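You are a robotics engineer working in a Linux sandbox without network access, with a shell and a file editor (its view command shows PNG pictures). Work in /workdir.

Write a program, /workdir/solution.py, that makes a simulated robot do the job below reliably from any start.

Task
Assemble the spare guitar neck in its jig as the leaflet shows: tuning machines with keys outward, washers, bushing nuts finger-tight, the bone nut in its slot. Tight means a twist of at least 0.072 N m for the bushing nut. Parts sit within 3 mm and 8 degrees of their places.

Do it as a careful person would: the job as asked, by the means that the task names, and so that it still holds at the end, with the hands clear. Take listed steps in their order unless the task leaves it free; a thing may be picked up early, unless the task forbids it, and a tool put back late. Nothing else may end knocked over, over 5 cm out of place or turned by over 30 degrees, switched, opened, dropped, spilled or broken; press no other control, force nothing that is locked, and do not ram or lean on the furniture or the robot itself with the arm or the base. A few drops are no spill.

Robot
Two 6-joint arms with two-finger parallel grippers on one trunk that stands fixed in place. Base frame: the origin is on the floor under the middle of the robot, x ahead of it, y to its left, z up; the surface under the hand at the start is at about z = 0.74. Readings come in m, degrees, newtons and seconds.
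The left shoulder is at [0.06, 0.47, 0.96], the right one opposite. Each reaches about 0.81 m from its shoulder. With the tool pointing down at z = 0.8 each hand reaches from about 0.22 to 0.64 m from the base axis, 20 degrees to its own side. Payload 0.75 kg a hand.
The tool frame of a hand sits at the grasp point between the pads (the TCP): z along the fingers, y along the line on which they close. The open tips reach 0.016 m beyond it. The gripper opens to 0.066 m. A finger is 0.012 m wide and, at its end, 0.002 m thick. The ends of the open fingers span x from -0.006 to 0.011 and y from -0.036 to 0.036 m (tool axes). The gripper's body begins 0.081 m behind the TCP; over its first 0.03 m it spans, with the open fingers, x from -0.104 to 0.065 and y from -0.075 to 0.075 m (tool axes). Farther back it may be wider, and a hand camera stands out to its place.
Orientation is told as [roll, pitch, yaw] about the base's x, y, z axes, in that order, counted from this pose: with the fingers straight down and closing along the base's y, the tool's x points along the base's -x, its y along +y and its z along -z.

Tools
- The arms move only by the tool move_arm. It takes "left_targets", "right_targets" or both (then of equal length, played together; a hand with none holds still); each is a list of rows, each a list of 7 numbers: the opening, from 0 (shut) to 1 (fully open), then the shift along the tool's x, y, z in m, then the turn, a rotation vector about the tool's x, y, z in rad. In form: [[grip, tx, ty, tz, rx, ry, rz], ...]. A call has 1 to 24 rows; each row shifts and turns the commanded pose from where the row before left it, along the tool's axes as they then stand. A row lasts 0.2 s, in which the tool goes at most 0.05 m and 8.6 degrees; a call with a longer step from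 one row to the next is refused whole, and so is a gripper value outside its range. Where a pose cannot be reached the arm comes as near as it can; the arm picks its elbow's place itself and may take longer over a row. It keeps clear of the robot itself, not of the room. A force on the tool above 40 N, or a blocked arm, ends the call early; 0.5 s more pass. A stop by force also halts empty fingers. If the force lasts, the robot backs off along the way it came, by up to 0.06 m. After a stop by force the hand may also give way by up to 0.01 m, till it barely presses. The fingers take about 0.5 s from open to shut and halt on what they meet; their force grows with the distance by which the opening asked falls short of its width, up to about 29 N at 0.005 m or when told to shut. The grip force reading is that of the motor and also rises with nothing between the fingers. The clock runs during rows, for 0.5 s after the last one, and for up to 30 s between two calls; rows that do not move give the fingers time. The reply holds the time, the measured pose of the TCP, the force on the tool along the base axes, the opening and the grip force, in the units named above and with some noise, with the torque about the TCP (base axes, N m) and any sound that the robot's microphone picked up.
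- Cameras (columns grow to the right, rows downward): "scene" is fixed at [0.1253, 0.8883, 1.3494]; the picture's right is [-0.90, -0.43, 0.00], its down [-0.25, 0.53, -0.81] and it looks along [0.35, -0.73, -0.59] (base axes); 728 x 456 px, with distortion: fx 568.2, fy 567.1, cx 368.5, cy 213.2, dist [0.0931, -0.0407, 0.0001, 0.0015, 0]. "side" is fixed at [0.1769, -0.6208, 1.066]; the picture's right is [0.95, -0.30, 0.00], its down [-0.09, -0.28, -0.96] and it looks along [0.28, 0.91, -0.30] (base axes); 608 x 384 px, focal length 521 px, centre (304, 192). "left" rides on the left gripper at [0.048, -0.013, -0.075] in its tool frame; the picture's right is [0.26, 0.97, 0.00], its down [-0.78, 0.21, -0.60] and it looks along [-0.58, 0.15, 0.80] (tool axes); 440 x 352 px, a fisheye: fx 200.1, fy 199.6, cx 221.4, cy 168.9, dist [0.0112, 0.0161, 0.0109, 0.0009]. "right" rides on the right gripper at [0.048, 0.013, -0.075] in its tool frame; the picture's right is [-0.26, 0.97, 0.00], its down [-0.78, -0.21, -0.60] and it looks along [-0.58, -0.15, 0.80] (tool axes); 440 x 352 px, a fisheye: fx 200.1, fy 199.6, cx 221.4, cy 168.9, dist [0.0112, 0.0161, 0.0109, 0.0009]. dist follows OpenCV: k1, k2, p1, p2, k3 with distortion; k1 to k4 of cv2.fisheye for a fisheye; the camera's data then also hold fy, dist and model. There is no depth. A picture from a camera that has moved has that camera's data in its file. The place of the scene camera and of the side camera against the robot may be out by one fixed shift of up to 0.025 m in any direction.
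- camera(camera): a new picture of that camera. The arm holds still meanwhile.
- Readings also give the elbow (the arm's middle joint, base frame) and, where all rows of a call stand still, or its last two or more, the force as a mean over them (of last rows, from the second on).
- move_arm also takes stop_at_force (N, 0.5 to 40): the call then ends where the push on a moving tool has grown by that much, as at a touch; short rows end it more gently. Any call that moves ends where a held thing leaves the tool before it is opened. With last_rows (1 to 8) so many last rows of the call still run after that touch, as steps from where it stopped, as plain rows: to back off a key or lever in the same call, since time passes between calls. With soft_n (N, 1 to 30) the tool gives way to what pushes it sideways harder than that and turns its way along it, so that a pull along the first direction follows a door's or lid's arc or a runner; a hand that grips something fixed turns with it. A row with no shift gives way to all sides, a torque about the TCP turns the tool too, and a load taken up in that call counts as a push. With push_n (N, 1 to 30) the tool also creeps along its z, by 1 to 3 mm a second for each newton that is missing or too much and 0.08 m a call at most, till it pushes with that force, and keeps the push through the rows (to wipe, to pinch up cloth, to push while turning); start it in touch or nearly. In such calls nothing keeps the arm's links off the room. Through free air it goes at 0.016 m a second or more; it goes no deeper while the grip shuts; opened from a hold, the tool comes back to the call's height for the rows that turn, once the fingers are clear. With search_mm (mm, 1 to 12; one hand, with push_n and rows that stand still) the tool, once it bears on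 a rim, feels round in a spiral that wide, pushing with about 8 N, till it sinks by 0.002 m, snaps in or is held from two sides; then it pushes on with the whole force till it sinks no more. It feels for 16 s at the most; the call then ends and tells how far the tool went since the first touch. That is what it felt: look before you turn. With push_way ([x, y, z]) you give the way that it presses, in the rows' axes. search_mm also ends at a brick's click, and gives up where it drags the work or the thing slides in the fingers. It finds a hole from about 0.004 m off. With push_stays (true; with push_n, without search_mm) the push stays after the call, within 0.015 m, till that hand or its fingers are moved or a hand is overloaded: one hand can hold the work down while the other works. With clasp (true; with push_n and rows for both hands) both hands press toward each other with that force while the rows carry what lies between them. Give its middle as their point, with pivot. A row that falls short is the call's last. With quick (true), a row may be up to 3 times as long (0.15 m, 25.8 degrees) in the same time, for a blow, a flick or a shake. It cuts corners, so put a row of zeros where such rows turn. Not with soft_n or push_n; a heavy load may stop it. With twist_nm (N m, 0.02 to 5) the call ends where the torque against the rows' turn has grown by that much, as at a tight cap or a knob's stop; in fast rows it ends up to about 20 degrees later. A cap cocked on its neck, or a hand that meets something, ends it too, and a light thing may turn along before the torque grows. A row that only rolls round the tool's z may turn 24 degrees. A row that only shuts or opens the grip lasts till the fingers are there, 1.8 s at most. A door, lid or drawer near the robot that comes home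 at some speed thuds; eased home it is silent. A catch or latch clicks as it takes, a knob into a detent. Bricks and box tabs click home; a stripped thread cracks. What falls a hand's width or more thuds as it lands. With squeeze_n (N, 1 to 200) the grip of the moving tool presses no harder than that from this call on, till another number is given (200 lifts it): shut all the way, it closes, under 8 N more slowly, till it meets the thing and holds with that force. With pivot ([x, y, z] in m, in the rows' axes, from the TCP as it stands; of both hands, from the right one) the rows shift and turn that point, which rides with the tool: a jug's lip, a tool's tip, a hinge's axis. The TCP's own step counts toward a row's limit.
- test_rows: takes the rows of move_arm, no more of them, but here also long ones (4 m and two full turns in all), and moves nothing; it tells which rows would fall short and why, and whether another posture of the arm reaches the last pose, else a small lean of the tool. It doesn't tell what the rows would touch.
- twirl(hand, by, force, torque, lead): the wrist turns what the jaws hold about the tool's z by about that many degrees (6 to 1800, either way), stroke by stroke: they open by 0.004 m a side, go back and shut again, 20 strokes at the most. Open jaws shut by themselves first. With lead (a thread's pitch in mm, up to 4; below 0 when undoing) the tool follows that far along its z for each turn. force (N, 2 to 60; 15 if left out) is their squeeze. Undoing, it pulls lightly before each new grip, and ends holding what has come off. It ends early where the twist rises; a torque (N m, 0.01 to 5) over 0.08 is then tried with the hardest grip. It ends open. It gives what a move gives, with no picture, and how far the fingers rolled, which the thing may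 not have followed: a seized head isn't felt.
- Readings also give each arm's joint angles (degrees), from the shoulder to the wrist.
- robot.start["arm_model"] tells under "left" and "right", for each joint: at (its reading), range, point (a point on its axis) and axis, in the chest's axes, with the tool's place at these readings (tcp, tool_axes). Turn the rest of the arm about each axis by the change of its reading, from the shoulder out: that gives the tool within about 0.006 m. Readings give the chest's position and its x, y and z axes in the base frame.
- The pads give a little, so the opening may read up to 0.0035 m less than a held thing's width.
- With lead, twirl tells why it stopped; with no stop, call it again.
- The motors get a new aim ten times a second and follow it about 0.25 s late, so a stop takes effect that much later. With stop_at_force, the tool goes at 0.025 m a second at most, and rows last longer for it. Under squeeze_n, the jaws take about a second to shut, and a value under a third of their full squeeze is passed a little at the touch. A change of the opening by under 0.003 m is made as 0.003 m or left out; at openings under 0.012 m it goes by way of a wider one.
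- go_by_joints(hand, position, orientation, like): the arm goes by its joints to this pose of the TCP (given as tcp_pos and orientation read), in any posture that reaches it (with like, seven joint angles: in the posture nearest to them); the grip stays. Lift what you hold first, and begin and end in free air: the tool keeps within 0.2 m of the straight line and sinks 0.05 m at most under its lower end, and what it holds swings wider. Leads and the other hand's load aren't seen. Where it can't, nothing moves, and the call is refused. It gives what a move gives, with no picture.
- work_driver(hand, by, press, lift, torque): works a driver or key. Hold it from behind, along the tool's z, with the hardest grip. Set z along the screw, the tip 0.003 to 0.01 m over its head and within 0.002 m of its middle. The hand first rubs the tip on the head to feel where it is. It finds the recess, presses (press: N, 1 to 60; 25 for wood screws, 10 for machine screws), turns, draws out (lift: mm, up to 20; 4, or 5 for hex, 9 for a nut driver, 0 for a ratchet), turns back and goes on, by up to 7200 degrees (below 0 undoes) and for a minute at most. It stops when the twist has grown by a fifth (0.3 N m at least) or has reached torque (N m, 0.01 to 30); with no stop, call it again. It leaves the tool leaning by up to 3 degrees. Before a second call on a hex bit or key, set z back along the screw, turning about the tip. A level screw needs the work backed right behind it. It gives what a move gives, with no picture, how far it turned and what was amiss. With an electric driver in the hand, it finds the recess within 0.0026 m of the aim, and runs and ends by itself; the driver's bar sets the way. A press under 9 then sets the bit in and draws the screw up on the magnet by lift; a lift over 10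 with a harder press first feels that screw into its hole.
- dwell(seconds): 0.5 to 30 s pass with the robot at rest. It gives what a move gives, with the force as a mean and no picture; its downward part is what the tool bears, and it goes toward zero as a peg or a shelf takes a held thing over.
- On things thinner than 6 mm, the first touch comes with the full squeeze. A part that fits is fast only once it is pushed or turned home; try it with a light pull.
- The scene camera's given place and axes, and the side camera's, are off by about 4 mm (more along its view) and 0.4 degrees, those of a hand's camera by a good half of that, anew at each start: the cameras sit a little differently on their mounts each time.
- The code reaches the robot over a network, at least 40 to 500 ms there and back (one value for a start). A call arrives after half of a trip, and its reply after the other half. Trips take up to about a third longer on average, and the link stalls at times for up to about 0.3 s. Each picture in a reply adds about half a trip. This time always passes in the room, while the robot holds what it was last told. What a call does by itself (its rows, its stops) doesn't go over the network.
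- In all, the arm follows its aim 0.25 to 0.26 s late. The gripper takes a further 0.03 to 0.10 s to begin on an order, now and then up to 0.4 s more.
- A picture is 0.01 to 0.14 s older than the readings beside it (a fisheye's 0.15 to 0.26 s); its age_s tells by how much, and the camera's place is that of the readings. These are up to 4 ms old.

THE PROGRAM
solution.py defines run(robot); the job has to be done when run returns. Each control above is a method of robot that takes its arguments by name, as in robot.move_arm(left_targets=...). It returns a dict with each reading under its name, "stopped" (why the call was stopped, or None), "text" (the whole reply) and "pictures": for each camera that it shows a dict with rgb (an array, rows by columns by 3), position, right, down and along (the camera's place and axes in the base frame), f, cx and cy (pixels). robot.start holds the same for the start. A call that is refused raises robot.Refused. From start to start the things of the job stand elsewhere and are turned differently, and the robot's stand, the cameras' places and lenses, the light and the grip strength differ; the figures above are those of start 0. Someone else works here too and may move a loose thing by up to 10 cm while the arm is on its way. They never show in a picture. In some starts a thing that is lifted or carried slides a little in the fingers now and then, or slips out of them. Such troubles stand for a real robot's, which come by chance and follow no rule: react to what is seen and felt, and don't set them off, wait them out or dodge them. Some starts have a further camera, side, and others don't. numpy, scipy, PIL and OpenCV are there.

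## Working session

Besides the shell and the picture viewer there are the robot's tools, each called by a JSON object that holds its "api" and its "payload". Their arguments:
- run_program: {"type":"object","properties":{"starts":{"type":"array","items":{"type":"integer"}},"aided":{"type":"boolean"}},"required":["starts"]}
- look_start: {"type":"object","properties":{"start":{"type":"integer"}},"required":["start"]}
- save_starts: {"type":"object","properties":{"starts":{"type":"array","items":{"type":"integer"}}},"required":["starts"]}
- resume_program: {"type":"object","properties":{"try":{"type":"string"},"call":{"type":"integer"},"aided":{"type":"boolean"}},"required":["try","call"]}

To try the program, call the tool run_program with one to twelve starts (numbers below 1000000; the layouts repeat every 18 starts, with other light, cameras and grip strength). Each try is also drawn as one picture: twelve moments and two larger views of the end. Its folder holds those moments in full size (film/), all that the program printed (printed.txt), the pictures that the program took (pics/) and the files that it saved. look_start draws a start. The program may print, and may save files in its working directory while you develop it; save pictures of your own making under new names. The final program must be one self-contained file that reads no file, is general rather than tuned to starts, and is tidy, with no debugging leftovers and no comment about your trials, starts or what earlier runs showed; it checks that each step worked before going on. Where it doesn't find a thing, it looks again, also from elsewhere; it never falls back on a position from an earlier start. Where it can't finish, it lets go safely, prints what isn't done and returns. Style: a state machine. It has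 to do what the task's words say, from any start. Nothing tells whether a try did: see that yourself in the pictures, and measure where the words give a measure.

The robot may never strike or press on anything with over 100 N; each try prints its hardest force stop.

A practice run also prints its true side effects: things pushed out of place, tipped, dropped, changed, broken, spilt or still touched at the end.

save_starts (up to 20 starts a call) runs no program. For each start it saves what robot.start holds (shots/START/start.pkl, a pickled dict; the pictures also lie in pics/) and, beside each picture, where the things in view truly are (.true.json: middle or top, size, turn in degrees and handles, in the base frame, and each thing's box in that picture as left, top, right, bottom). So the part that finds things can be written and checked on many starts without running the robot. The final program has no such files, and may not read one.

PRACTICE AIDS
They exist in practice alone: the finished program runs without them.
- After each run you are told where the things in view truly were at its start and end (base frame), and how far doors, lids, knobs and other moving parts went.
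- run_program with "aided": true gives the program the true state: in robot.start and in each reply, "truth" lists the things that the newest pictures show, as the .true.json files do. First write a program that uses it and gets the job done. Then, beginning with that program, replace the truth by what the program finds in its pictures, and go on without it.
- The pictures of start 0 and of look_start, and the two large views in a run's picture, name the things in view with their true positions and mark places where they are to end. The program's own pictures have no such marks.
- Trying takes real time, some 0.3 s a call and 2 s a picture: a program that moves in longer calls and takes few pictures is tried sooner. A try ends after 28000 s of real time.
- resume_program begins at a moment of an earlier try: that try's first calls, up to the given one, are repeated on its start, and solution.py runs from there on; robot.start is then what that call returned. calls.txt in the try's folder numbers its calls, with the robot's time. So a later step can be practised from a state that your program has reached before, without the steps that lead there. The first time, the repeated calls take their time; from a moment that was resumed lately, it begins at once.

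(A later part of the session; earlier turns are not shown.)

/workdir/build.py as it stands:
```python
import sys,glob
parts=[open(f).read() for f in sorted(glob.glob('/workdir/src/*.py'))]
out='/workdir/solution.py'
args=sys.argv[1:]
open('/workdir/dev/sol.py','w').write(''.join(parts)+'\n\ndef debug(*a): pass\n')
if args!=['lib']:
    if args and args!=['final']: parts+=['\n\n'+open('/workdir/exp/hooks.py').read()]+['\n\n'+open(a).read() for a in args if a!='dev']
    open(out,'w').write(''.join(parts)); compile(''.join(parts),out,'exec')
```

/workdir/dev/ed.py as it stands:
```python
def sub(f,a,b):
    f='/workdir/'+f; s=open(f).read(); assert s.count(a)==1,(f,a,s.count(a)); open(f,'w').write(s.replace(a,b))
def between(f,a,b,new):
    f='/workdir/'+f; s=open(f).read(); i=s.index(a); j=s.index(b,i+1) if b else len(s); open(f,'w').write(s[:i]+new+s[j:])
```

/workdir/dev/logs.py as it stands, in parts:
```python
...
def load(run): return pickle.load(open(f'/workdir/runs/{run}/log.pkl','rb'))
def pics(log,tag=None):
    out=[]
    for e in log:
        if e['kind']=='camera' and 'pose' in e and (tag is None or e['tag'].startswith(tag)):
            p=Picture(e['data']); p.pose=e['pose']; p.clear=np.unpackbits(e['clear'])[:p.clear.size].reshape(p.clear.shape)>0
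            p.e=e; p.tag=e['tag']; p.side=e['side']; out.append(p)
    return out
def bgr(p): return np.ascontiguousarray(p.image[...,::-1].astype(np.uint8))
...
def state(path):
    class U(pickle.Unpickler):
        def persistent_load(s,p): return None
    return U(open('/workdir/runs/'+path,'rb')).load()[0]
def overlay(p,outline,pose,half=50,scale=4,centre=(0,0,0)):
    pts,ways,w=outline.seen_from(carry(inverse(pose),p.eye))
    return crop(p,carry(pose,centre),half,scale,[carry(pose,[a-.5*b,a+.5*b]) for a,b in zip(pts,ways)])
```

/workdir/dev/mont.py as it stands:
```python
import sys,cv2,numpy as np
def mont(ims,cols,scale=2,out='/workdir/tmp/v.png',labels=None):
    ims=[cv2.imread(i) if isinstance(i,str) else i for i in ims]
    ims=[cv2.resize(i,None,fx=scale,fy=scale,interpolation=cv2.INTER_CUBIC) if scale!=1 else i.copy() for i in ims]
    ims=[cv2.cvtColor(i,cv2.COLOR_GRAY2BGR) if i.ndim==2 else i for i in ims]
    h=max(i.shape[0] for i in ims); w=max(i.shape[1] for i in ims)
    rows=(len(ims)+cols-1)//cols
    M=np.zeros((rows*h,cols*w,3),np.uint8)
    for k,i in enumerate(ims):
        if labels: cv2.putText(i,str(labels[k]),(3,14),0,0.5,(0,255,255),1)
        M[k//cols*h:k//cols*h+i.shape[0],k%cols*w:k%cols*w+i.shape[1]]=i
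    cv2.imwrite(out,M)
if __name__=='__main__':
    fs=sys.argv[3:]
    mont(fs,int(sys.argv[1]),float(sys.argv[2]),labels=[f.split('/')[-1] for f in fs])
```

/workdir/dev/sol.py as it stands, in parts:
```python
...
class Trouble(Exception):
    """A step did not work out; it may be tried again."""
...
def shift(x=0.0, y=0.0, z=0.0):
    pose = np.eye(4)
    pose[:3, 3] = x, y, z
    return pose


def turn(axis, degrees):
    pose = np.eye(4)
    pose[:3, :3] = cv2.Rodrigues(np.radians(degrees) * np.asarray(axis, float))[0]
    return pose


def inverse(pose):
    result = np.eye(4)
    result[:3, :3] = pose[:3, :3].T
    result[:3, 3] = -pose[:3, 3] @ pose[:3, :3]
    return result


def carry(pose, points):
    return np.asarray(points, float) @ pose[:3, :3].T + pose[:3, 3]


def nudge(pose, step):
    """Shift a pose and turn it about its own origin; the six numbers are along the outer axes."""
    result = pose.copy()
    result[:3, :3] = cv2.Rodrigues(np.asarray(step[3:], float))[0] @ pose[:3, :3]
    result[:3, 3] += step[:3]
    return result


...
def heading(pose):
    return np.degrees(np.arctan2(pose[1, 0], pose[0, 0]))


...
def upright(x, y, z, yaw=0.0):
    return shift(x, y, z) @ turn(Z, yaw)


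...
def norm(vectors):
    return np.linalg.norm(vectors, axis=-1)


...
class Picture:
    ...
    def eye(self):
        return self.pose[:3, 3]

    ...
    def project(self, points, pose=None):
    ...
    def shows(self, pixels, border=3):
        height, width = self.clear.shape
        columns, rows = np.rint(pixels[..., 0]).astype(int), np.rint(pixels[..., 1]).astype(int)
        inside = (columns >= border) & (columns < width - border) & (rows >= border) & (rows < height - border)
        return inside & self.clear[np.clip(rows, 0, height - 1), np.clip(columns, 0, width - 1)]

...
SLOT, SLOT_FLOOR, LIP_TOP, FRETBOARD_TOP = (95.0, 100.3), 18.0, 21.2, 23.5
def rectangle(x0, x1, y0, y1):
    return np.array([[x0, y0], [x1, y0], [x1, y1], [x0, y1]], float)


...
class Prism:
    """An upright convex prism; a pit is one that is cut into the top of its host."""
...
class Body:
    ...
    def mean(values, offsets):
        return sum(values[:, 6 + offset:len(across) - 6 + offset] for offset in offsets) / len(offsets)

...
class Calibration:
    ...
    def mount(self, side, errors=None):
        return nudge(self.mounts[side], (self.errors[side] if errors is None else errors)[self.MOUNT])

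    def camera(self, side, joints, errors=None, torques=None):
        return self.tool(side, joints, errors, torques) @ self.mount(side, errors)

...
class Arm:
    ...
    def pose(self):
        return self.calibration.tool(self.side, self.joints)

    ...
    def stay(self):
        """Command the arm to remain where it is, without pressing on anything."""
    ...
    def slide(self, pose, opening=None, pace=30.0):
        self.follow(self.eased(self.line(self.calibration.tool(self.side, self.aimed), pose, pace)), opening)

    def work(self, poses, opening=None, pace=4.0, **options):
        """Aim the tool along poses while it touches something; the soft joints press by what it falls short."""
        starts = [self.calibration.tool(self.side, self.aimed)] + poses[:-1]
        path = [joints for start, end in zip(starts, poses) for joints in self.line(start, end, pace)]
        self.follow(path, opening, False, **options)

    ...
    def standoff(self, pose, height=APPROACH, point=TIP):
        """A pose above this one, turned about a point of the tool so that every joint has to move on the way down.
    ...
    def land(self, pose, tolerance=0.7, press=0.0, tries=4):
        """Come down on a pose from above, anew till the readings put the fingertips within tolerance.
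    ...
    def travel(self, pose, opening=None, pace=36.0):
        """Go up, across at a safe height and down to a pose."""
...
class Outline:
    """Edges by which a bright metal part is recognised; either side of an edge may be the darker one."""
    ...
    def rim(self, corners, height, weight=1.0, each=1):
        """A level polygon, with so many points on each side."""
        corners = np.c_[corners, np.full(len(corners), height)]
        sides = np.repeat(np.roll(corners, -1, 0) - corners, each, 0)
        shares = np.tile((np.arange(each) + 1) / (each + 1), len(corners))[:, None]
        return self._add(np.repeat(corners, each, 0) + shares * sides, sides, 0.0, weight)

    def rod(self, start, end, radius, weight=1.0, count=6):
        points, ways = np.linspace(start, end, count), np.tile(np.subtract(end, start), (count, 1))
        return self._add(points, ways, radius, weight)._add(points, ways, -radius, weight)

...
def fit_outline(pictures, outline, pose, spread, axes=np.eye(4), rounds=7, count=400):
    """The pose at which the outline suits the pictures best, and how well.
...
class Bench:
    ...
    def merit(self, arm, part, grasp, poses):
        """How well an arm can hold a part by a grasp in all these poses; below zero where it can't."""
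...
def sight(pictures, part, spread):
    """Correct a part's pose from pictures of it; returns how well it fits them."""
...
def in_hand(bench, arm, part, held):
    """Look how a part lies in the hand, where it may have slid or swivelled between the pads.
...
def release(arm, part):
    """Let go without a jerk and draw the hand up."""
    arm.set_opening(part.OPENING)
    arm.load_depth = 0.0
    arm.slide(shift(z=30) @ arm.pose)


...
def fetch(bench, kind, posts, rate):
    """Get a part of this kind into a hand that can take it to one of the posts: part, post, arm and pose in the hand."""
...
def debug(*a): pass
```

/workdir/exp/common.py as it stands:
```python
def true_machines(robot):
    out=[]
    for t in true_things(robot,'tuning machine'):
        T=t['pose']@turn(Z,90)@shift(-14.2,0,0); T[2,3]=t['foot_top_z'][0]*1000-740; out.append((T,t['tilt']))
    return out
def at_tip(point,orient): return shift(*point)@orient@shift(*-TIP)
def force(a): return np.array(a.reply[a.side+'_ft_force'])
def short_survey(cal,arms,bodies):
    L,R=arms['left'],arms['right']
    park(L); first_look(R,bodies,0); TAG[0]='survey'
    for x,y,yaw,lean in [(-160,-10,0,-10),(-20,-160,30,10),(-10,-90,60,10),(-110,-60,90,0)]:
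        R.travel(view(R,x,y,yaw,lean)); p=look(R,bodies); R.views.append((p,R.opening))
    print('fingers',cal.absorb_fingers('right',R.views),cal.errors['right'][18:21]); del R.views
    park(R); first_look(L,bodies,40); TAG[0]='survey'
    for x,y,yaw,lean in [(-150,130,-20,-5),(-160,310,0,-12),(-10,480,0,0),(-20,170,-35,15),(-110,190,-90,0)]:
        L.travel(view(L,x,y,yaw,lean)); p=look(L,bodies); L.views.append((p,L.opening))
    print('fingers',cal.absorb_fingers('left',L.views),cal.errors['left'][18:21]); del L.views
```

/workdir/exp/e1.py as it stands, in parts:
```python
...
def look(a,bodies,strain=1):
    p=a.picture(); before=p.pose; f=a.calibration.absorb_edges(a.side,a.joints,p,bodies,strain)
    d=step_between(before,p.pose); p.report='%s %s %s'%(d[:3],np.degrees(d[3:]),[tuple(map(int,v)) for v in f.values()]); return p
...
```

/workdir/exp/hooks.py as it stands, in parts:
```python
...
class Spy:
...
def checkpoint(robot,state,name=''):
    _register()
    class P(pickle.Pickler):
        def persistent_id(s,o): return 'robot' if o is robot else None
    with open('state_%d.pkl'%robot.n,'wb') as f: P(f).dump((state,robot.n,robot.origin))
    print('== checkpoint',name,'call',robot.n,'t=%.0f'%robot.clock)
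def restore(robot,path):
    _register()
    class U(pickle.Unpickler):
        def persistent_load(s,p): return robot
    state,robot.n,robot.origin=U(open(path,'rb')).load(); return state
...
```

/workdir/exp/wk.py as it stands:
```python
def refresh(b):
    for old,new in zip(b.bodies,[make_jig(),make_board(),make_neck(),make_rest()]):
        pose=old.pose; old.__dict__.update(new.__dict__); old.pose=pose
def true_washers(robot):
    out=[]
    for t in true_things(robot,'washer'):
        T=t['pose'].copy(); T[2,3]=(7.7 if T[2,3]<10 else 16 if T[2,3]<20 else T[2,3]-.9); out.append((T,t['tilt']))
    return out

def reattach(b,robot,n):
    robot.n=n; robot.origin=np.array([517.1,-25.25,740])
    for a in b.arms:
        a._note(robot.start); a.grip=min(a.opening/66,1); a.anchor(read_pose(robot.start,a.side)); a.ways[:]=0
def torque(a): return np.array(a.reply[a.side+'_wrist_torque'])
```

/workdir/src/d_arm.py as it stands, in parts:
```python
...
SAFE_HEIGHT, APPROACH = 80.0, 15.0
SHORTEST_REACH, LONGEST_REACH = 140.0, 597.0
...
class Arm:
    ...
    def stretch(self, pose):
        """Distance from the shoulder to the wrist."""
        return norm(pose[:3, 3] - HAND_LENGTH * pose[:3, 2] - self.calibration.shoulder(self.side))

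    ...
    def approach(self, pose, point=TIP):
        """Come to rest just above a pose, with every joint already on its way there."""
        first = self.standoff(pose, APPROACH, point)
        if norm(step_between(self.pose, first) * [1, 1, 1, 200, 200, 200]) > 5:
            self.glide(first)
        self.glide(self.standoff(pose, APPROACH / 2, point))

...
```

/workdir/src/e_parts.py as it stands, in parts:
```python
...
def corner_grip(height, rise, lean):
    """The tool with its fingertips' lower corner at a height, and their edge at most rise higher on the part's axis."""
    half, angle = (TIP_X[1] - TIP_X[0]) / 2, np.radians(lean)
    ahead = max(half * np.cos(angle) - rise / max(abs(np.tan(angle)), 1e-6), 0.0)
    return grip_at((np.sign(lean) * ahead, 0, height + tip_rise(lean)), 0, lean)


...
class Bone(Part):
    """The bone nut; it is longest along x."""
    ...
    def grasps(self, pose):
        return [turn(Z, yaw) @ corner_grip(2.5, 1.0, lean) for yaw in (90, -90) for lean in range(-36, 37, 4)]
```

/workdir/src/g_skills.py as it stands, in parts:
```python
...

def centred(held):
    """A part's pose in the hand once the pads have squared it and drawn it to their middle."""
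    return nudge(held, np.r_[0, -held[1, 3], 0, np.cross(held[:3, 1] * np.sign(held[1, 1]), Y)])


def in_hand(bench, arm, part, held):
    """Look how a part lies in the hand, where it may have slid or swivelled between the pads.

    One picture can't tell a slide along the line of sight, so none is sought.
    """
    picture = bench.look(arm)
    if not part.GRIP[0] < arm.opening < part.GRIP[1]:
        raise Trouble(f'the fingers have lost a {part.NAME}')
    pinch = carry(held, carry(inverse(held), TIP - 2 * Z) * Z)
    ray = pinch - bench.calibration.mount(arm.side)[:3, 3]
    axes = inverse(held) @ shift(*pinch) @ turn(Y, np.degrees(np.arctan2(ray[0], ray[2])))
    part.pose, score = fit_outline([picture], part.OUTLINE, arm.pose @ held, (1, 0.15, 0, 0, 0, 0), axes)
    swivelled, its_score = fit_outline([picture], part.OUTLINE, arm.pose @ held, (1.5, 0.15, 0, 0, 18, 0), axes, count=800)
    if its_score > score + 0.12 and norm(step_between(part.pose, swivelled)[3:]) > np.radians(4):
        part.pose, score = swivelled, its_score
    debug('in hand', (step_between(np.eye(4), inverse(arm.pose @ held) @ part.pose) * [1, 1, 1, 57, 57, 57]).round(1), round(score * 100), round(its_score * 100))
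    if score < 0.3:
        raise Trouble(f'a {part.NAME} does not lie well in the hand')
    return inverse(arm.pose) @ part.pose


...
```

View /workdir/tmp/v.png

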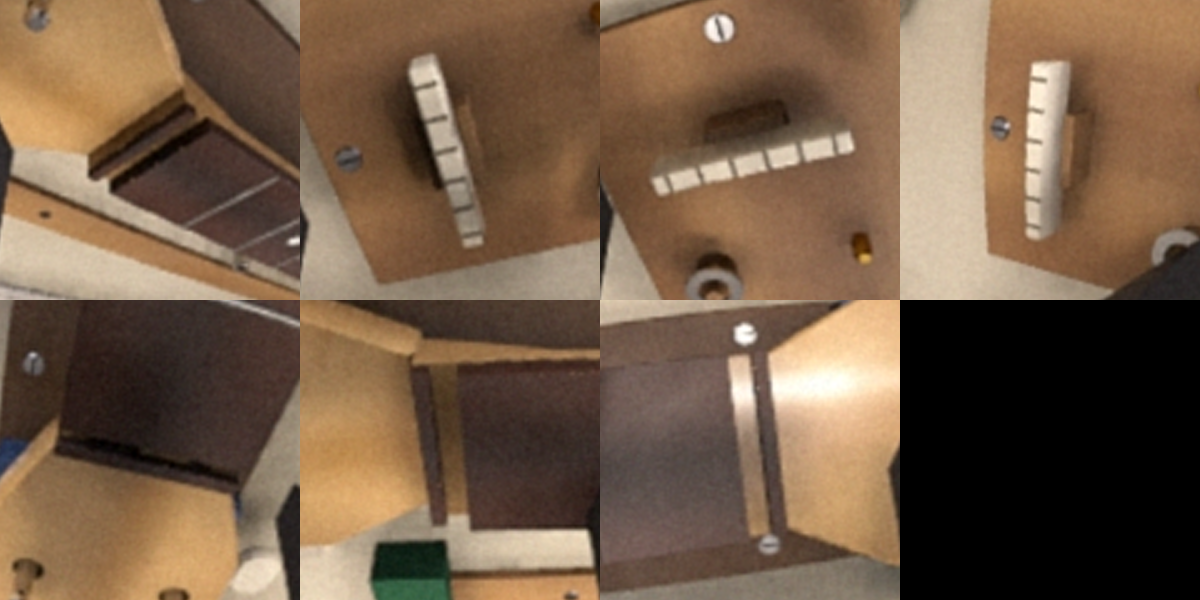

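```bash
cd /workdir && python3 - <<'E'
import json,glob
for f in glob.glob('shots/0/pics/*.true.json')[:1]:
    d=json.load(open(f)); L=d if isinstance(d,list) else d.get('things',d)
    seen=set()
    for t in L:
        if t['name'] not in seen: seen.add(t['name']); print({k:v for k,v in t.items() if k!='box'})
E
cat > tmp/e.py <<'E'
import sys; sys.path.insert(0,'/workdir/dev')
from ed import *
sub('src/e_parts.py','''        return [turn(Z, yaw) @ corner_grip(2.5, 1.0, lean) for yaw in (90, -90) for lean in range(-36, 37, 4)]''',
'''        """By its ends, above what goes into the slot."""
        return [turn(Z, yaw) @ corner_grip(5.0, 0.8, lean) for yaw in (90, -90) for lean in range(0, 41, 4)]''')
E
python3 tmp/e.py; cat > src/j_bone.py <<'E'


# ---------------------------------------------------------------- the bone nut

def slot_pose(bench):
    return bench.neck.pose @ shift(0, np.mean(SLOT), SLOT_FLOOR)


def fit_bone(bench):
    """Set the bone nut on the slot's lip, slide it against the fretboard's end and work it down there."""
    model, lip = Bone(np.eye(4)), LIP_TOP - SLOT_FLOOR
    bone, _, arm, held = fetch(bench, Bone, [None], lambda _, arm, grasp: bench.merit(
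        arm, model, grasp, [slot_pose(bench) @ shift(0, y, z) for y, z in ((-5, lip), (5, 0))]))

    def tool(y, z, yaw=0.0):
        return slot_pose(bench) @ upright(0, y, z, yaw) @ inverse(held)

    def off():
        return inverse(slot_pose(bench)) @ arm.pose @ held

    arm.travel(arm.standoff(tool(-2, lip)))
    for attempt in range(5):
        held = in_hand(bench, arm, bone, held)
        arm.land(tool(-2, lip), 1.0, press=1.5)
        debug('bone landed', off()[:3, 3], heading(off()))
        arm.work([tool(4, lip - 2)], pace=1.5)
        debug('bone pushed', off()[:3, 3], heading(off()))
        arm.work([tool(3, -3, yaw * (1 + attempt / 2)) for yaw in (0, 1.2, -1.2, 0.8, -0.8, 0)] + [tool(0, -5)], pace=3)
        debug('bone down', off()[:3, 3], heading(off()))
        if off()[2, 3] < lip - 1.5 and abs(off()[1, 3]) < 1.5:
            break
        arm.slide(arm.standoff(tool(-2, lip)))
    else:
        raise Trouble('the bone nut does not go into its slot')
    arm.stay()
    release(arm, bone)
    bone.pose = slot_pose(bench)
    sight([bench.look(arm)], bone, (1, 0.3, 1, 3, 1, 1))
    bone.fitted = True
E
cat > exp/b1.py <<'E'
def experiment(robot):
    b=restore(robot,'/workdir/runs/042_start0/state_772.pkl'); cal=b.calibration
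    b.parts+=[Bone(upright(-134.1,-78,15.3,0))]
    try: fit_bone(b)
    except Trouble as e: print('TROUBLE',e)
    robot.camera(camera='side'); print([t for t in robot.truth if t['name']=='bone nut'])
    checkpoint(robot,b,'bone')
E
python3 build.py exp/e1.py exp/common.py exp/wk.py exp/b1.py
```

```text
{'name': 'guitar neck', 'centre': [0.633, 0.215, 0.775], 'size': [0.661, 0.078, 0.025], 'yaw': -90.0, 'tilt': 0, 'foot_top_z': [0.762, 0.787]}
{'name': 'tuning machine', 'centre': [0.39, 0.483, 0.76], 'size': [0.022, 0.048, 0.041], 'yaw': 97.0, 'tilt': 0, 'foot_top_z': [0.74, 0.781]}
{'name': 'washer', 'centre': [0.383, 0.117, 0.749], 'size': [0.016, 0.016, 0.002], 'yaw': -96.0, 'tilt': 0, 'foot_top_z': [0.748, 0.75]}
{'name': 'bone nut', 'centre': [0.383, -0.103, 0.76], 'size': [0.005, 0.042, 0.01], 'yaw': -90.0, 'tilt': 0, 'foot_top_z': [0.755, 0.764]}
{'name': 'bushing nut', 'centre': [0.364, 0.44, 0.746], 'size': [0.013, 0.011, 0.012], 'yaw': 124.0, 'tilt': 0, 'foot_top_z': [0.74, 0.752]}
```

{"api": "resume_program", "payload": {"try": "042_start0", "call": 772, "aided": true}}

```text
start 0: the program ran to its end; ended at 2092 s after 178 calls; force stops 0; side effects: nk nut is still touched; picture: runs/044_start0/film.png
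truly, at the start (base frame, m): guitar neck middle [0.633, 0.215, 0.775], turned -90.0 degrees; tuning machine middle [0.39, 0.483, 0.76], turned 97.0 degrees; washer middle [0.383, 0.117, 0.749], turned -96.0 degrees; tuning machine middle [0.358, 0.346, 0.76], turned -98.0 degrees; washer middle [0.375, 0.076, 0.749], turned -71.0 degrees; tuning machine middle [0.436, 0.217, 0.76], turned 27.0 degrees; washer middle [0.403, 0.043, 0.757], turned -90.0 degrees; tuning machine middle [0.403, 0.398, 0.76], turned -80.0 degrees; washer middle [0.403, 0.007, 0.757], turned -90.0 degrees; tuning machine middle [0.433, 0.559, 0.76], turned -110.0 degrees; washer middle [0.363, -0.029, 0.749], turned -91.0 degrees; tuning machine middle [0.347, 0.27, 0.76], turned -62.0 degrees; washer middle [0.403, -0.065, 0.757], turned -90.0 degrees; bone nut middle [0.383, -0.103, 0.76], turned -90.0 degrees; bushing nut middle [0.364, 0.44, 0.746], turned 124.0 degrees; bushing nut middle [0.604, 0.255, 0.746], turned -33.0 degrees
truly, at the end (base frame, m): guitar neck middle [0.518, 0.214, 0.783], turned -90.0 degrees; tuning machine middle [0.48, -0.065, 0.78], turned 90.0 degrees; washer middle [0.494, 0.015, 0.786], turned -161.0 degrees; tuning machine middle [0.554, -0.065, 0.78], turned -90.0 degrees; washer middle [0.54, 0.015, 0.786], turned -111.0 degrees; tuning machine middle [0.554, 0.015, 0.781], turned -91.0 degrees; washer middle [0.54, -0.025, 0.786], turned -124.0 degrees; tuning machine middle [0.48, 0.015, 0.781], turned 89.0 degrees; washer middle [0.541, -0.064, 0.786], turned -105.0 degrees; tuning machine middle [0.48, -0.025, 0.78], turned 89.0 degrees; washer middle [0.495, -0.064, 0.786], turned -98.0 degrees; tuning machine middle [0.554, -0.025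, 0.781], turned -90.0 degrees; washer middle [0.496, -0.025, 0.786], turned -99.0 degrees; bone nut middle [0.445, 0.106, 0.821], turned -144.0 degrees; bushing nut middle [0.54, 0.015, 0.785], turned 92.0 degrees; bushing nut middle [0.494, 0.015, 0.785], turned -89.0 degrees
TROUBLE the bone nut does not go into its slot
[{'name': 'bone nut', 'centre': [0.445, 0.106, 0.821], 'size': [0.005, 0.042, 0.01], 'yaw': -144.0, 'tilt': 32, 'foot_top_z': [0.815, 0.826]}]
== checkpoint bone call 890 t=2092
```

```bash
cd /workdir && cat runs/044_start0/debug.txt
```

```text
0 fetch bone nut [-134.1  -78.    15.3] None left 24 None
774 sight bone nut [-1.1  0.4 -0.2  0.  -0.  -0.6] 1.3
776 sight bone nut [ 0.   0.  -0.1 -0.   0.   0.4] 1.22
786 landed [ 0.3  0.4 -0.4]
787 picked [ 0.  -1.2 -0.7] 40.8
789 in hand [  3.2   1.5   3.5  20.  -31.5   0. ] 84 84
791 in hand [ 0.  -0.  -0.2 -0.  -0.  -0. ] 157 188
803 bone landed [-71.2  34.   17.9] 1.9
806 bone pushed [-83.3  47.2   4.2] 1.4
808 bone down [-80.8  43.3   3. ] 2.1
810 in hand [-0.2  0.4  0.  -0.  -0.  -0. ] 156 184
822 bone landed [-71.8  35.4  18. ] 1.7
825 bone pushed [-83.6  46.9   5.5] 1.3
828 bone down [-80.4  41.8   5.3] 2.0
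830 in hand [-0.   0.1 -0.  -0.  -0.  -0. ] 154 184
842 bone landed [-75.   34.9  18.8] 1.3
845 bone pushed [-83.4  44.2   5.2] 1.5
848 bone down [-80.6  39.3   4.1] 2.0
850 in hand [-0.  0. -0.  0. -0. -0.] 154 188
862 bone landed [-76.3  35.9  18.1] 0.8
865 bone pushed [-84.3  43.9   2.5] 1.3
868 bone down [-81.5  39.1   2.2] 1.9
870 in hand [-0.  0.  0. -0. -0. -0.] 145 186
882 bone landed [-77.3  36.9  15.3] 1.0
885 bone pushed [-85.1  45.    6.9] 1.5
888 bone down [-84.   41.9   2.4] 1.9
```

```bash
cd /workdir && cat > tmp/e.py <<'E'
import sys; sys.path.insert(0,'/workdir/dev')
from ed import *
between('src/g_skills.py','def centred(','def in_hand(','''def centred(held):
    """A part's pose in the hand once the pads have drawn it to their middle and squared its faces along y."""
    return nudge(held, np.r_[0, -held[1, 3], 0, np.cross(held[:3, 1] * np.rint(held[1, 1]), Y)])


''')
sub('src/d_arm.py','''        first = self.standoff(pose, APPROACH, point)
''','''        if self.stretch(pose) > LONGEST_REACH + 6:
            raise Trouble(f'the {self.side} arm does not reach that far')
        first = self.standoff(pose, APPROACH, point)
''')
E
python3 tmp/e.py; python3 build.py exp/e1.py exp/common.py exp/wk.py exp/b1.py
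```

```text
(no output)
```

{"api": "resume_program", "payload": {"try": "042_start0", "call": 772, "aided": true}}

```text
start 0: the program ran to its end; ended at 1947 s after 89 calls; force stops 0; side effects: nk nut is still touched; picture: runs/045_start0/film.png
truly, at the start (base frame, m): guitar neck middle [0.633, 0.215, 0.775], turned -90.0 degrees; tuning machine middle [0.39, 0.483, 0.76], turned 97.0 degrees; washer middle [0.383, 0.117, 0.749], turned -96.0 degrees; tuning machine middle [0.358, 0.346, 0.76], turned -98.0 degrees; washer middle [0.375, 0.076, 0.749], turned -71.0 degrees; tuning machine middle [0.436, 0.217, 0.76], turned 27.0 degrees; washer middle [0.403, 0.043, 0.757], turned -90.0 degrees; tuning machine middle [0.403, 0.398, 0.76], turned -80.0 degrees; washer middle [0.403, 0.007, 0.757], turned -90.0 degrees; tuning machine middle [0.433, 0.559, 0.76], turned -110.0 degrees; washer middle [0.363, -0.029, 0.749], turned -91.0 degrees; tuning machine middle [0.347, 0.27, 0.76], turned -62.0 degrees; washer middle [0.403, -0.065, 0.757], turned -90.0 degrees; bone nut middle [0.383, -0.103, 0.76], turned -90.0 degrees; bushing nut middle [0.364, 0.44, 0.746], turned 124.0 degrees; bushing nut middle [0.604, 0.255, 0.746], turned -33.0 degrees
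truly, at the end (base frame, m): guitar neck middle [0.517, 0.214, 0.783], turned -90.0 degrees; tuning machine middle [0.48, -0.065, 0.78], turned 90.0 degrees; tuning machine middle [0.554, -0.065, 0.78], turned -90.0 degrees; washer middle [0.54, 0.015, 0.786], turned -110.0 degrees; tuning machine middle [0.554, 0.015, 0.781], turned -91.0 degrees; washer middle [0.54, -0.025, 0.786], turned -123.0 degrees; tuning machine middle [0.48, 0.015, 0.781], turned 89.0 degrees; washer middle [0.541, -0.064, 0.786], turned -104.0 degrees; tuning machine middle [0.48, -0.025, 0.78], turned 89.0 degrees; tuning machine middle [0.554, -0.025, 0.781], turned -90.0 degrees; washer middle [0.496, -0.025, 0.786], turned -98.0 degrees; bone nut middle [0.518, 0.072, 0.814], turned -87.0 degrees; bushing nut middle [0.54, 0.015, 0.785], turned 92.0 degrees; bushing nut middle [0.494, 0.015, 0.785], turned -88.0 degrees; bushing nut middle [0.584, 0.141, 0.746], turned -26.0 degrees; bushing nut middle [0.54, -0.025, 0.785], turned 178.0 degrees
TROUBLE the bone nut does not go into its slot
[{'name': 'bone nut', 'centre': [0.518, 0.072, 0.814], 'size': [0.005, 0.042, 0.01], 'yaw': -87.0, 'tilt': 5, 'foot_top_z': [0.808, 0.82]}]
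== checkpoint bone call 861 t=1946
```

```bash
cd /workdir && cat runs/045_start0/debug.txt
```

```text
0 fetch bone nut [-134.1  -78.    15.3] None left 24 None
774 sight bone nut [-1.1  0.4 -0.2  0.  -0.  -0.6] 1.3
776 sight bone nut [ 0.1 -0.   0.1 -0.  -0.   0.2] 1.27
786 landed [-0.3  0.1 -0.8]
787 picked [-0.2  1.1 -0.4] 40.8
789 in hand [-0.3 -0.5  0.6 -0.  -0.  -0. ] 64 68
791 in hand [-0.2 -0.1  0.1 -0.   0.  -0. ] 54 65
801 bone landed [-0.3 -1.6  2.5] 0.1
802 bone pushed [-3.  -1.4  2.2] -0.3
803 bone down [-0.9 -1.7  0. ] -0.3
805 in hand [-0.4  0.1 -0.1 -0.  -0.  -0. ] 80 84
815 bone landed [-0.1 -1.5  1.7] 0.0
816 bone pushed [-1.4 -1.5  2.7] -0.2
818 bone down [-1.4 -2.1 -0.2] -0.3
820 in hand [-0.  0. -0.  0.  0.  0.] 78 78
824 bone landed [-0.2 -1.9  2.9] -0.2
825 bone pushed [-2.3 -1.3  3.4] -0.2
827 bone down [-1.3 -1.7 -0.2] -0.2
829 in hand [-0.2 -0.   0.  -0.   0.   0. ] 79 86
839 bone landed [ 0.1 -1.3  2.8] -0.1
840 bone pushed [-1.3 -1.2  2.8] -0.2
842 bone down [-1.2 -1.9  0. ] -0.3
844 in hand [ 0.1  0.7  0.1  5.3 -0.  -0. ] 89 89
856 bone landed [-0.4 -2.9  3.7] -0.3
857 bone pushed [-1.3 -0.8  2.7] -0.0
859 bone down [-0.8 -2.2  0.3] -0.0
```

```bash
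cd /workdir && python3 build.py lib && cat > tmp/a.py <<'E'
import sys; sys.path.insert(0,'/workdir/dev')
from logs import *
log=load('045_start0'); P={p.e['n']:p for p in pics(log)}
b=state('045_start0/state_861.pkl'); ims=[]
print(b.neck.pose[:3,3],heading(b.neck.pose))
T=upright(-135.1,-77.6,15.2,-.4)
for n in(774,776):
    Q,s=fit_outline([P[n]],Bone.OUTLINE,T,(.5,.5,.1,0,0,.5)); print(Q[:3,3],s); ims.append(overlay(P[n],Bone.OUTLINE,Q,50,4,(0,0,5)))
g=turn(Z,-90)@corner_grip(5,.8,24)
for n in(789,791,805):
    p=P[n]; tool=p.pose@inverse(b.calibration.mount('left')); ims.append(overlay(p,Bone.OUTLINE,tool@inverse(g),50,4,(0,0,5)))
ims.append(bgr(P[805]))
mont(ims,3,1)
E
python3 tmp/a.py
```

```text
[-0.65  0.51 31.49] -0.31631099489433245
[-135.25  -77.6    15.19] 1.2990939896507305
[-135.17  -77.63   15.21] 1.2679162306012537
```

View /workdir/tmp/v.png

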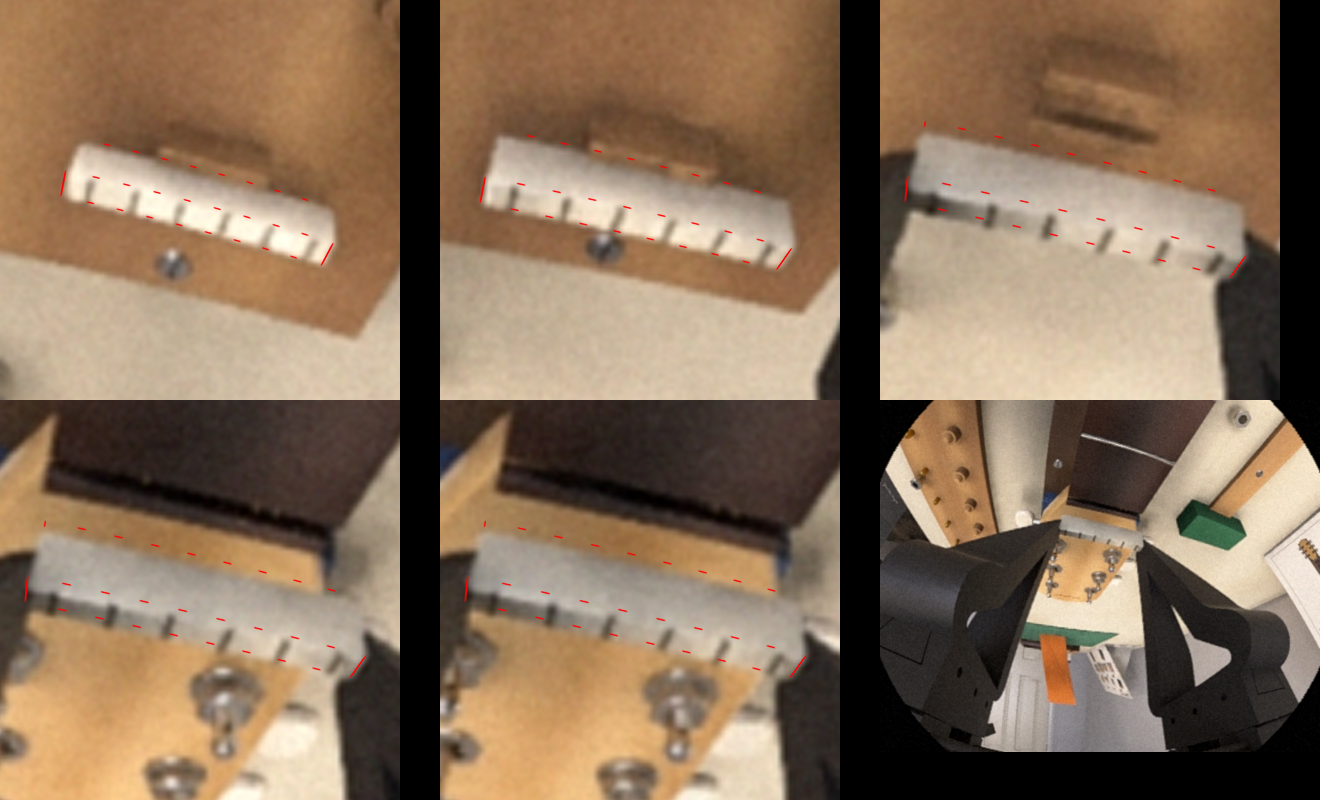

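```bash
cd /workdir && cat > tmp/a.py <<'E'
import sys; sys.path.insert(0,'/workdir/dev')
from logs import *
P={p.e['n']:p for p in pics(load('045_start0'))}
b=state('045_start0/state_861.pkl')
T=upright(-135.1,-77.6,15.,-.4); S=[(P[774],T),(P[776],T)]
g=turn(Z,-90)@corner_grip(5,.8,24)
for n in(789,791,805): p=P[n]; S.append((p,p.pose@inverse(b.calibration.mount('left'))@inverse(g)@shift(0,-.5,1)))
for p in pics(load('024_start0')):
    if norm(p.eye-T[:3,3])<170 and p.shows(p.project(T[:3,3]),30): S.append((p,T))
print([np.round(carry(inverse(T),p.eye)) for p,T in S])
def model(H,r,w=2.5,drop=0):
    o=Outline(Prism(rectangle(-21,21,-w,w),0,H-max(r,drop)),Prism(rectangle(-21,21,-w+r*.6,w),0,H-max(.3*r,drop)))
    o.rim(rectangle(-21,21,-w,w),0,.7,each=8).rod((-18,r-w,H-r),(18,r-w,H-r),r,1,8).rod((-18,w,H),(18,w,H),0,.5,8)
    for x in(-21,21): o.rod((x,-1,H-.3),(x,2,H-.3),0,.5,3)
    return o
for H in(8.8,9.3,9.8):
  for r in(.01,1.5,3,4.5):
    s=np.array([fit_outline([p],model(H,r),T,(.7,.7,0,0,0,.4),count=120,rounds=5)[1] for p,T in S]); print(H,r,s,s.mean().round(2))
E
python3 tmp/a.py
```

```text
[array([-11.,  75., 108.]), array([-19.,  77.,  82.]), array([-12.,  76.,  68.]), array([-12.,  76.,  68.]), array([-12.,  76.,  68.]), array([-43.,  11.,  98.]), array([-12., -47.,  98.]), array([-33.,  73., 105.])]
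8.8 0.01 [1.32 1.32 0.96 0.79 0.77 1.49 1.34 1.27] 1.16
8.8 1.5 [1.17 1.06 0.87 0.81 0.73 1.42 0.85 1.1 ] 1.0
8.8 3 [0.99 0.82 0.51 0.57 0.54 1.44 1.25 1.03] 0.89
8.8 4.5 [0.58 0.6  0.64 0.59 0.56 1.12 0.95 0.6 ] 0.71
9.3 0.01 [1.32 1.31 0.94 0.8  0.81 1.55 1.37 1.24] 1.17
9.3 1.5 [1.17 1.08 0.96 0.82 0.79 1.43 0.87 1.11] 1.03
9.3 3 [1.   0.85 0.62 0.59 0.57 1.41 1.26 1.03] 0.91
9.3 4.5 [0.86 0.55 0.78 0.61 0.57 1.16 0.96 0.58] 0.76
9.8 0.01 [1.31 1.31 0.87 0.81 0.85 1.62 1.38 1.19] 1.17
9.8 1.5 [1.14 1.1  1.01 0.82 0.83 1.43 0.9  1.07] 1.04
9.8 3 [1.02 0.87 0.67 0.63 0.61 1.49 1.24 1.02] 0.94
9.8 4.5 [0.91 0.85 0.87 0.7  0.61 1.15 0.97 0.91] 0.87
```

```bash
cd /workdir && wc -l src/*.py exp/*.py dev/*.py && cat build.py
```

```text
   200 src/a_geometry.py
   247 src/b_kit.py
   290 src/c_hand.py
   273 src/d_arm.py
   175 src/e_parts.py
   132 src/f_shop.py
   135 src/g_skills.py
   102 src/h_neck.py
   159 src/i_fasten.py
    39 src/j_bone.py
     7 exp/b1.py
    17 exp/common.py
    37 exp/e1.py
    14 exp/e1b.py
    19 exp/e2.py
    68 exp/hooks.py
    23 exp/l1.py
    46 exp/m1.py
    28 exp/m2.py
    12 exp/m3.py
    39 exp/n1.py
    26 exp/n2.py
    14 exp/n3.py
    26 exp/n4.py
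     7 exp/n5.py
    12 exp/nk.py
    15 exp/t1.py
    29 exp/u1.py
    17 exp/u2.py
    33 exp/u3.py
    22 exp/u4.py
    23 exp/u5.py
    36 exp/u6.py
    14 exp/u7.py
    13 exp/u8.py
     8 exp/u9.py
    15 exp/v1.py
    46 exp/w1.py
    11 exp/w2.py
    31 exp/w3.py
    14 exp/wk.py
    41 dev/ba.py
    33 dev/base0.py
    72 dev/base1.py
    46 dev/cam0.py
     4 dev/ed.py
    38 dev/kfit.py
    34 dev/kin0.py
    40 dev/logs.py
    15 dev/mont.py
    17 dev/plot.py
  1755 dev/sol.py
   147 dev/trk0.py
  4716 total
import sys,glob
parts=[open(f).read() for f in sorted(glob.glob('/workdir/src/*.py'))]
out='/workdir/solution.py'
args=sys.argv[1:]
open('/workdir/dev/sol.py','w').write(''.join(parts)+'\n\ndef debug(*a): pass\n')
if args!=['lib']:
    if args and args!=['final']: parts+=['\n\n'+open('/workdir/exp/hooks.py').read()]+['\n\n'+open(a).read() for a in args if a!='dev']
    open(out,'w').write(''.join(parts)); compile(''.join(parts),out,'exec')
```

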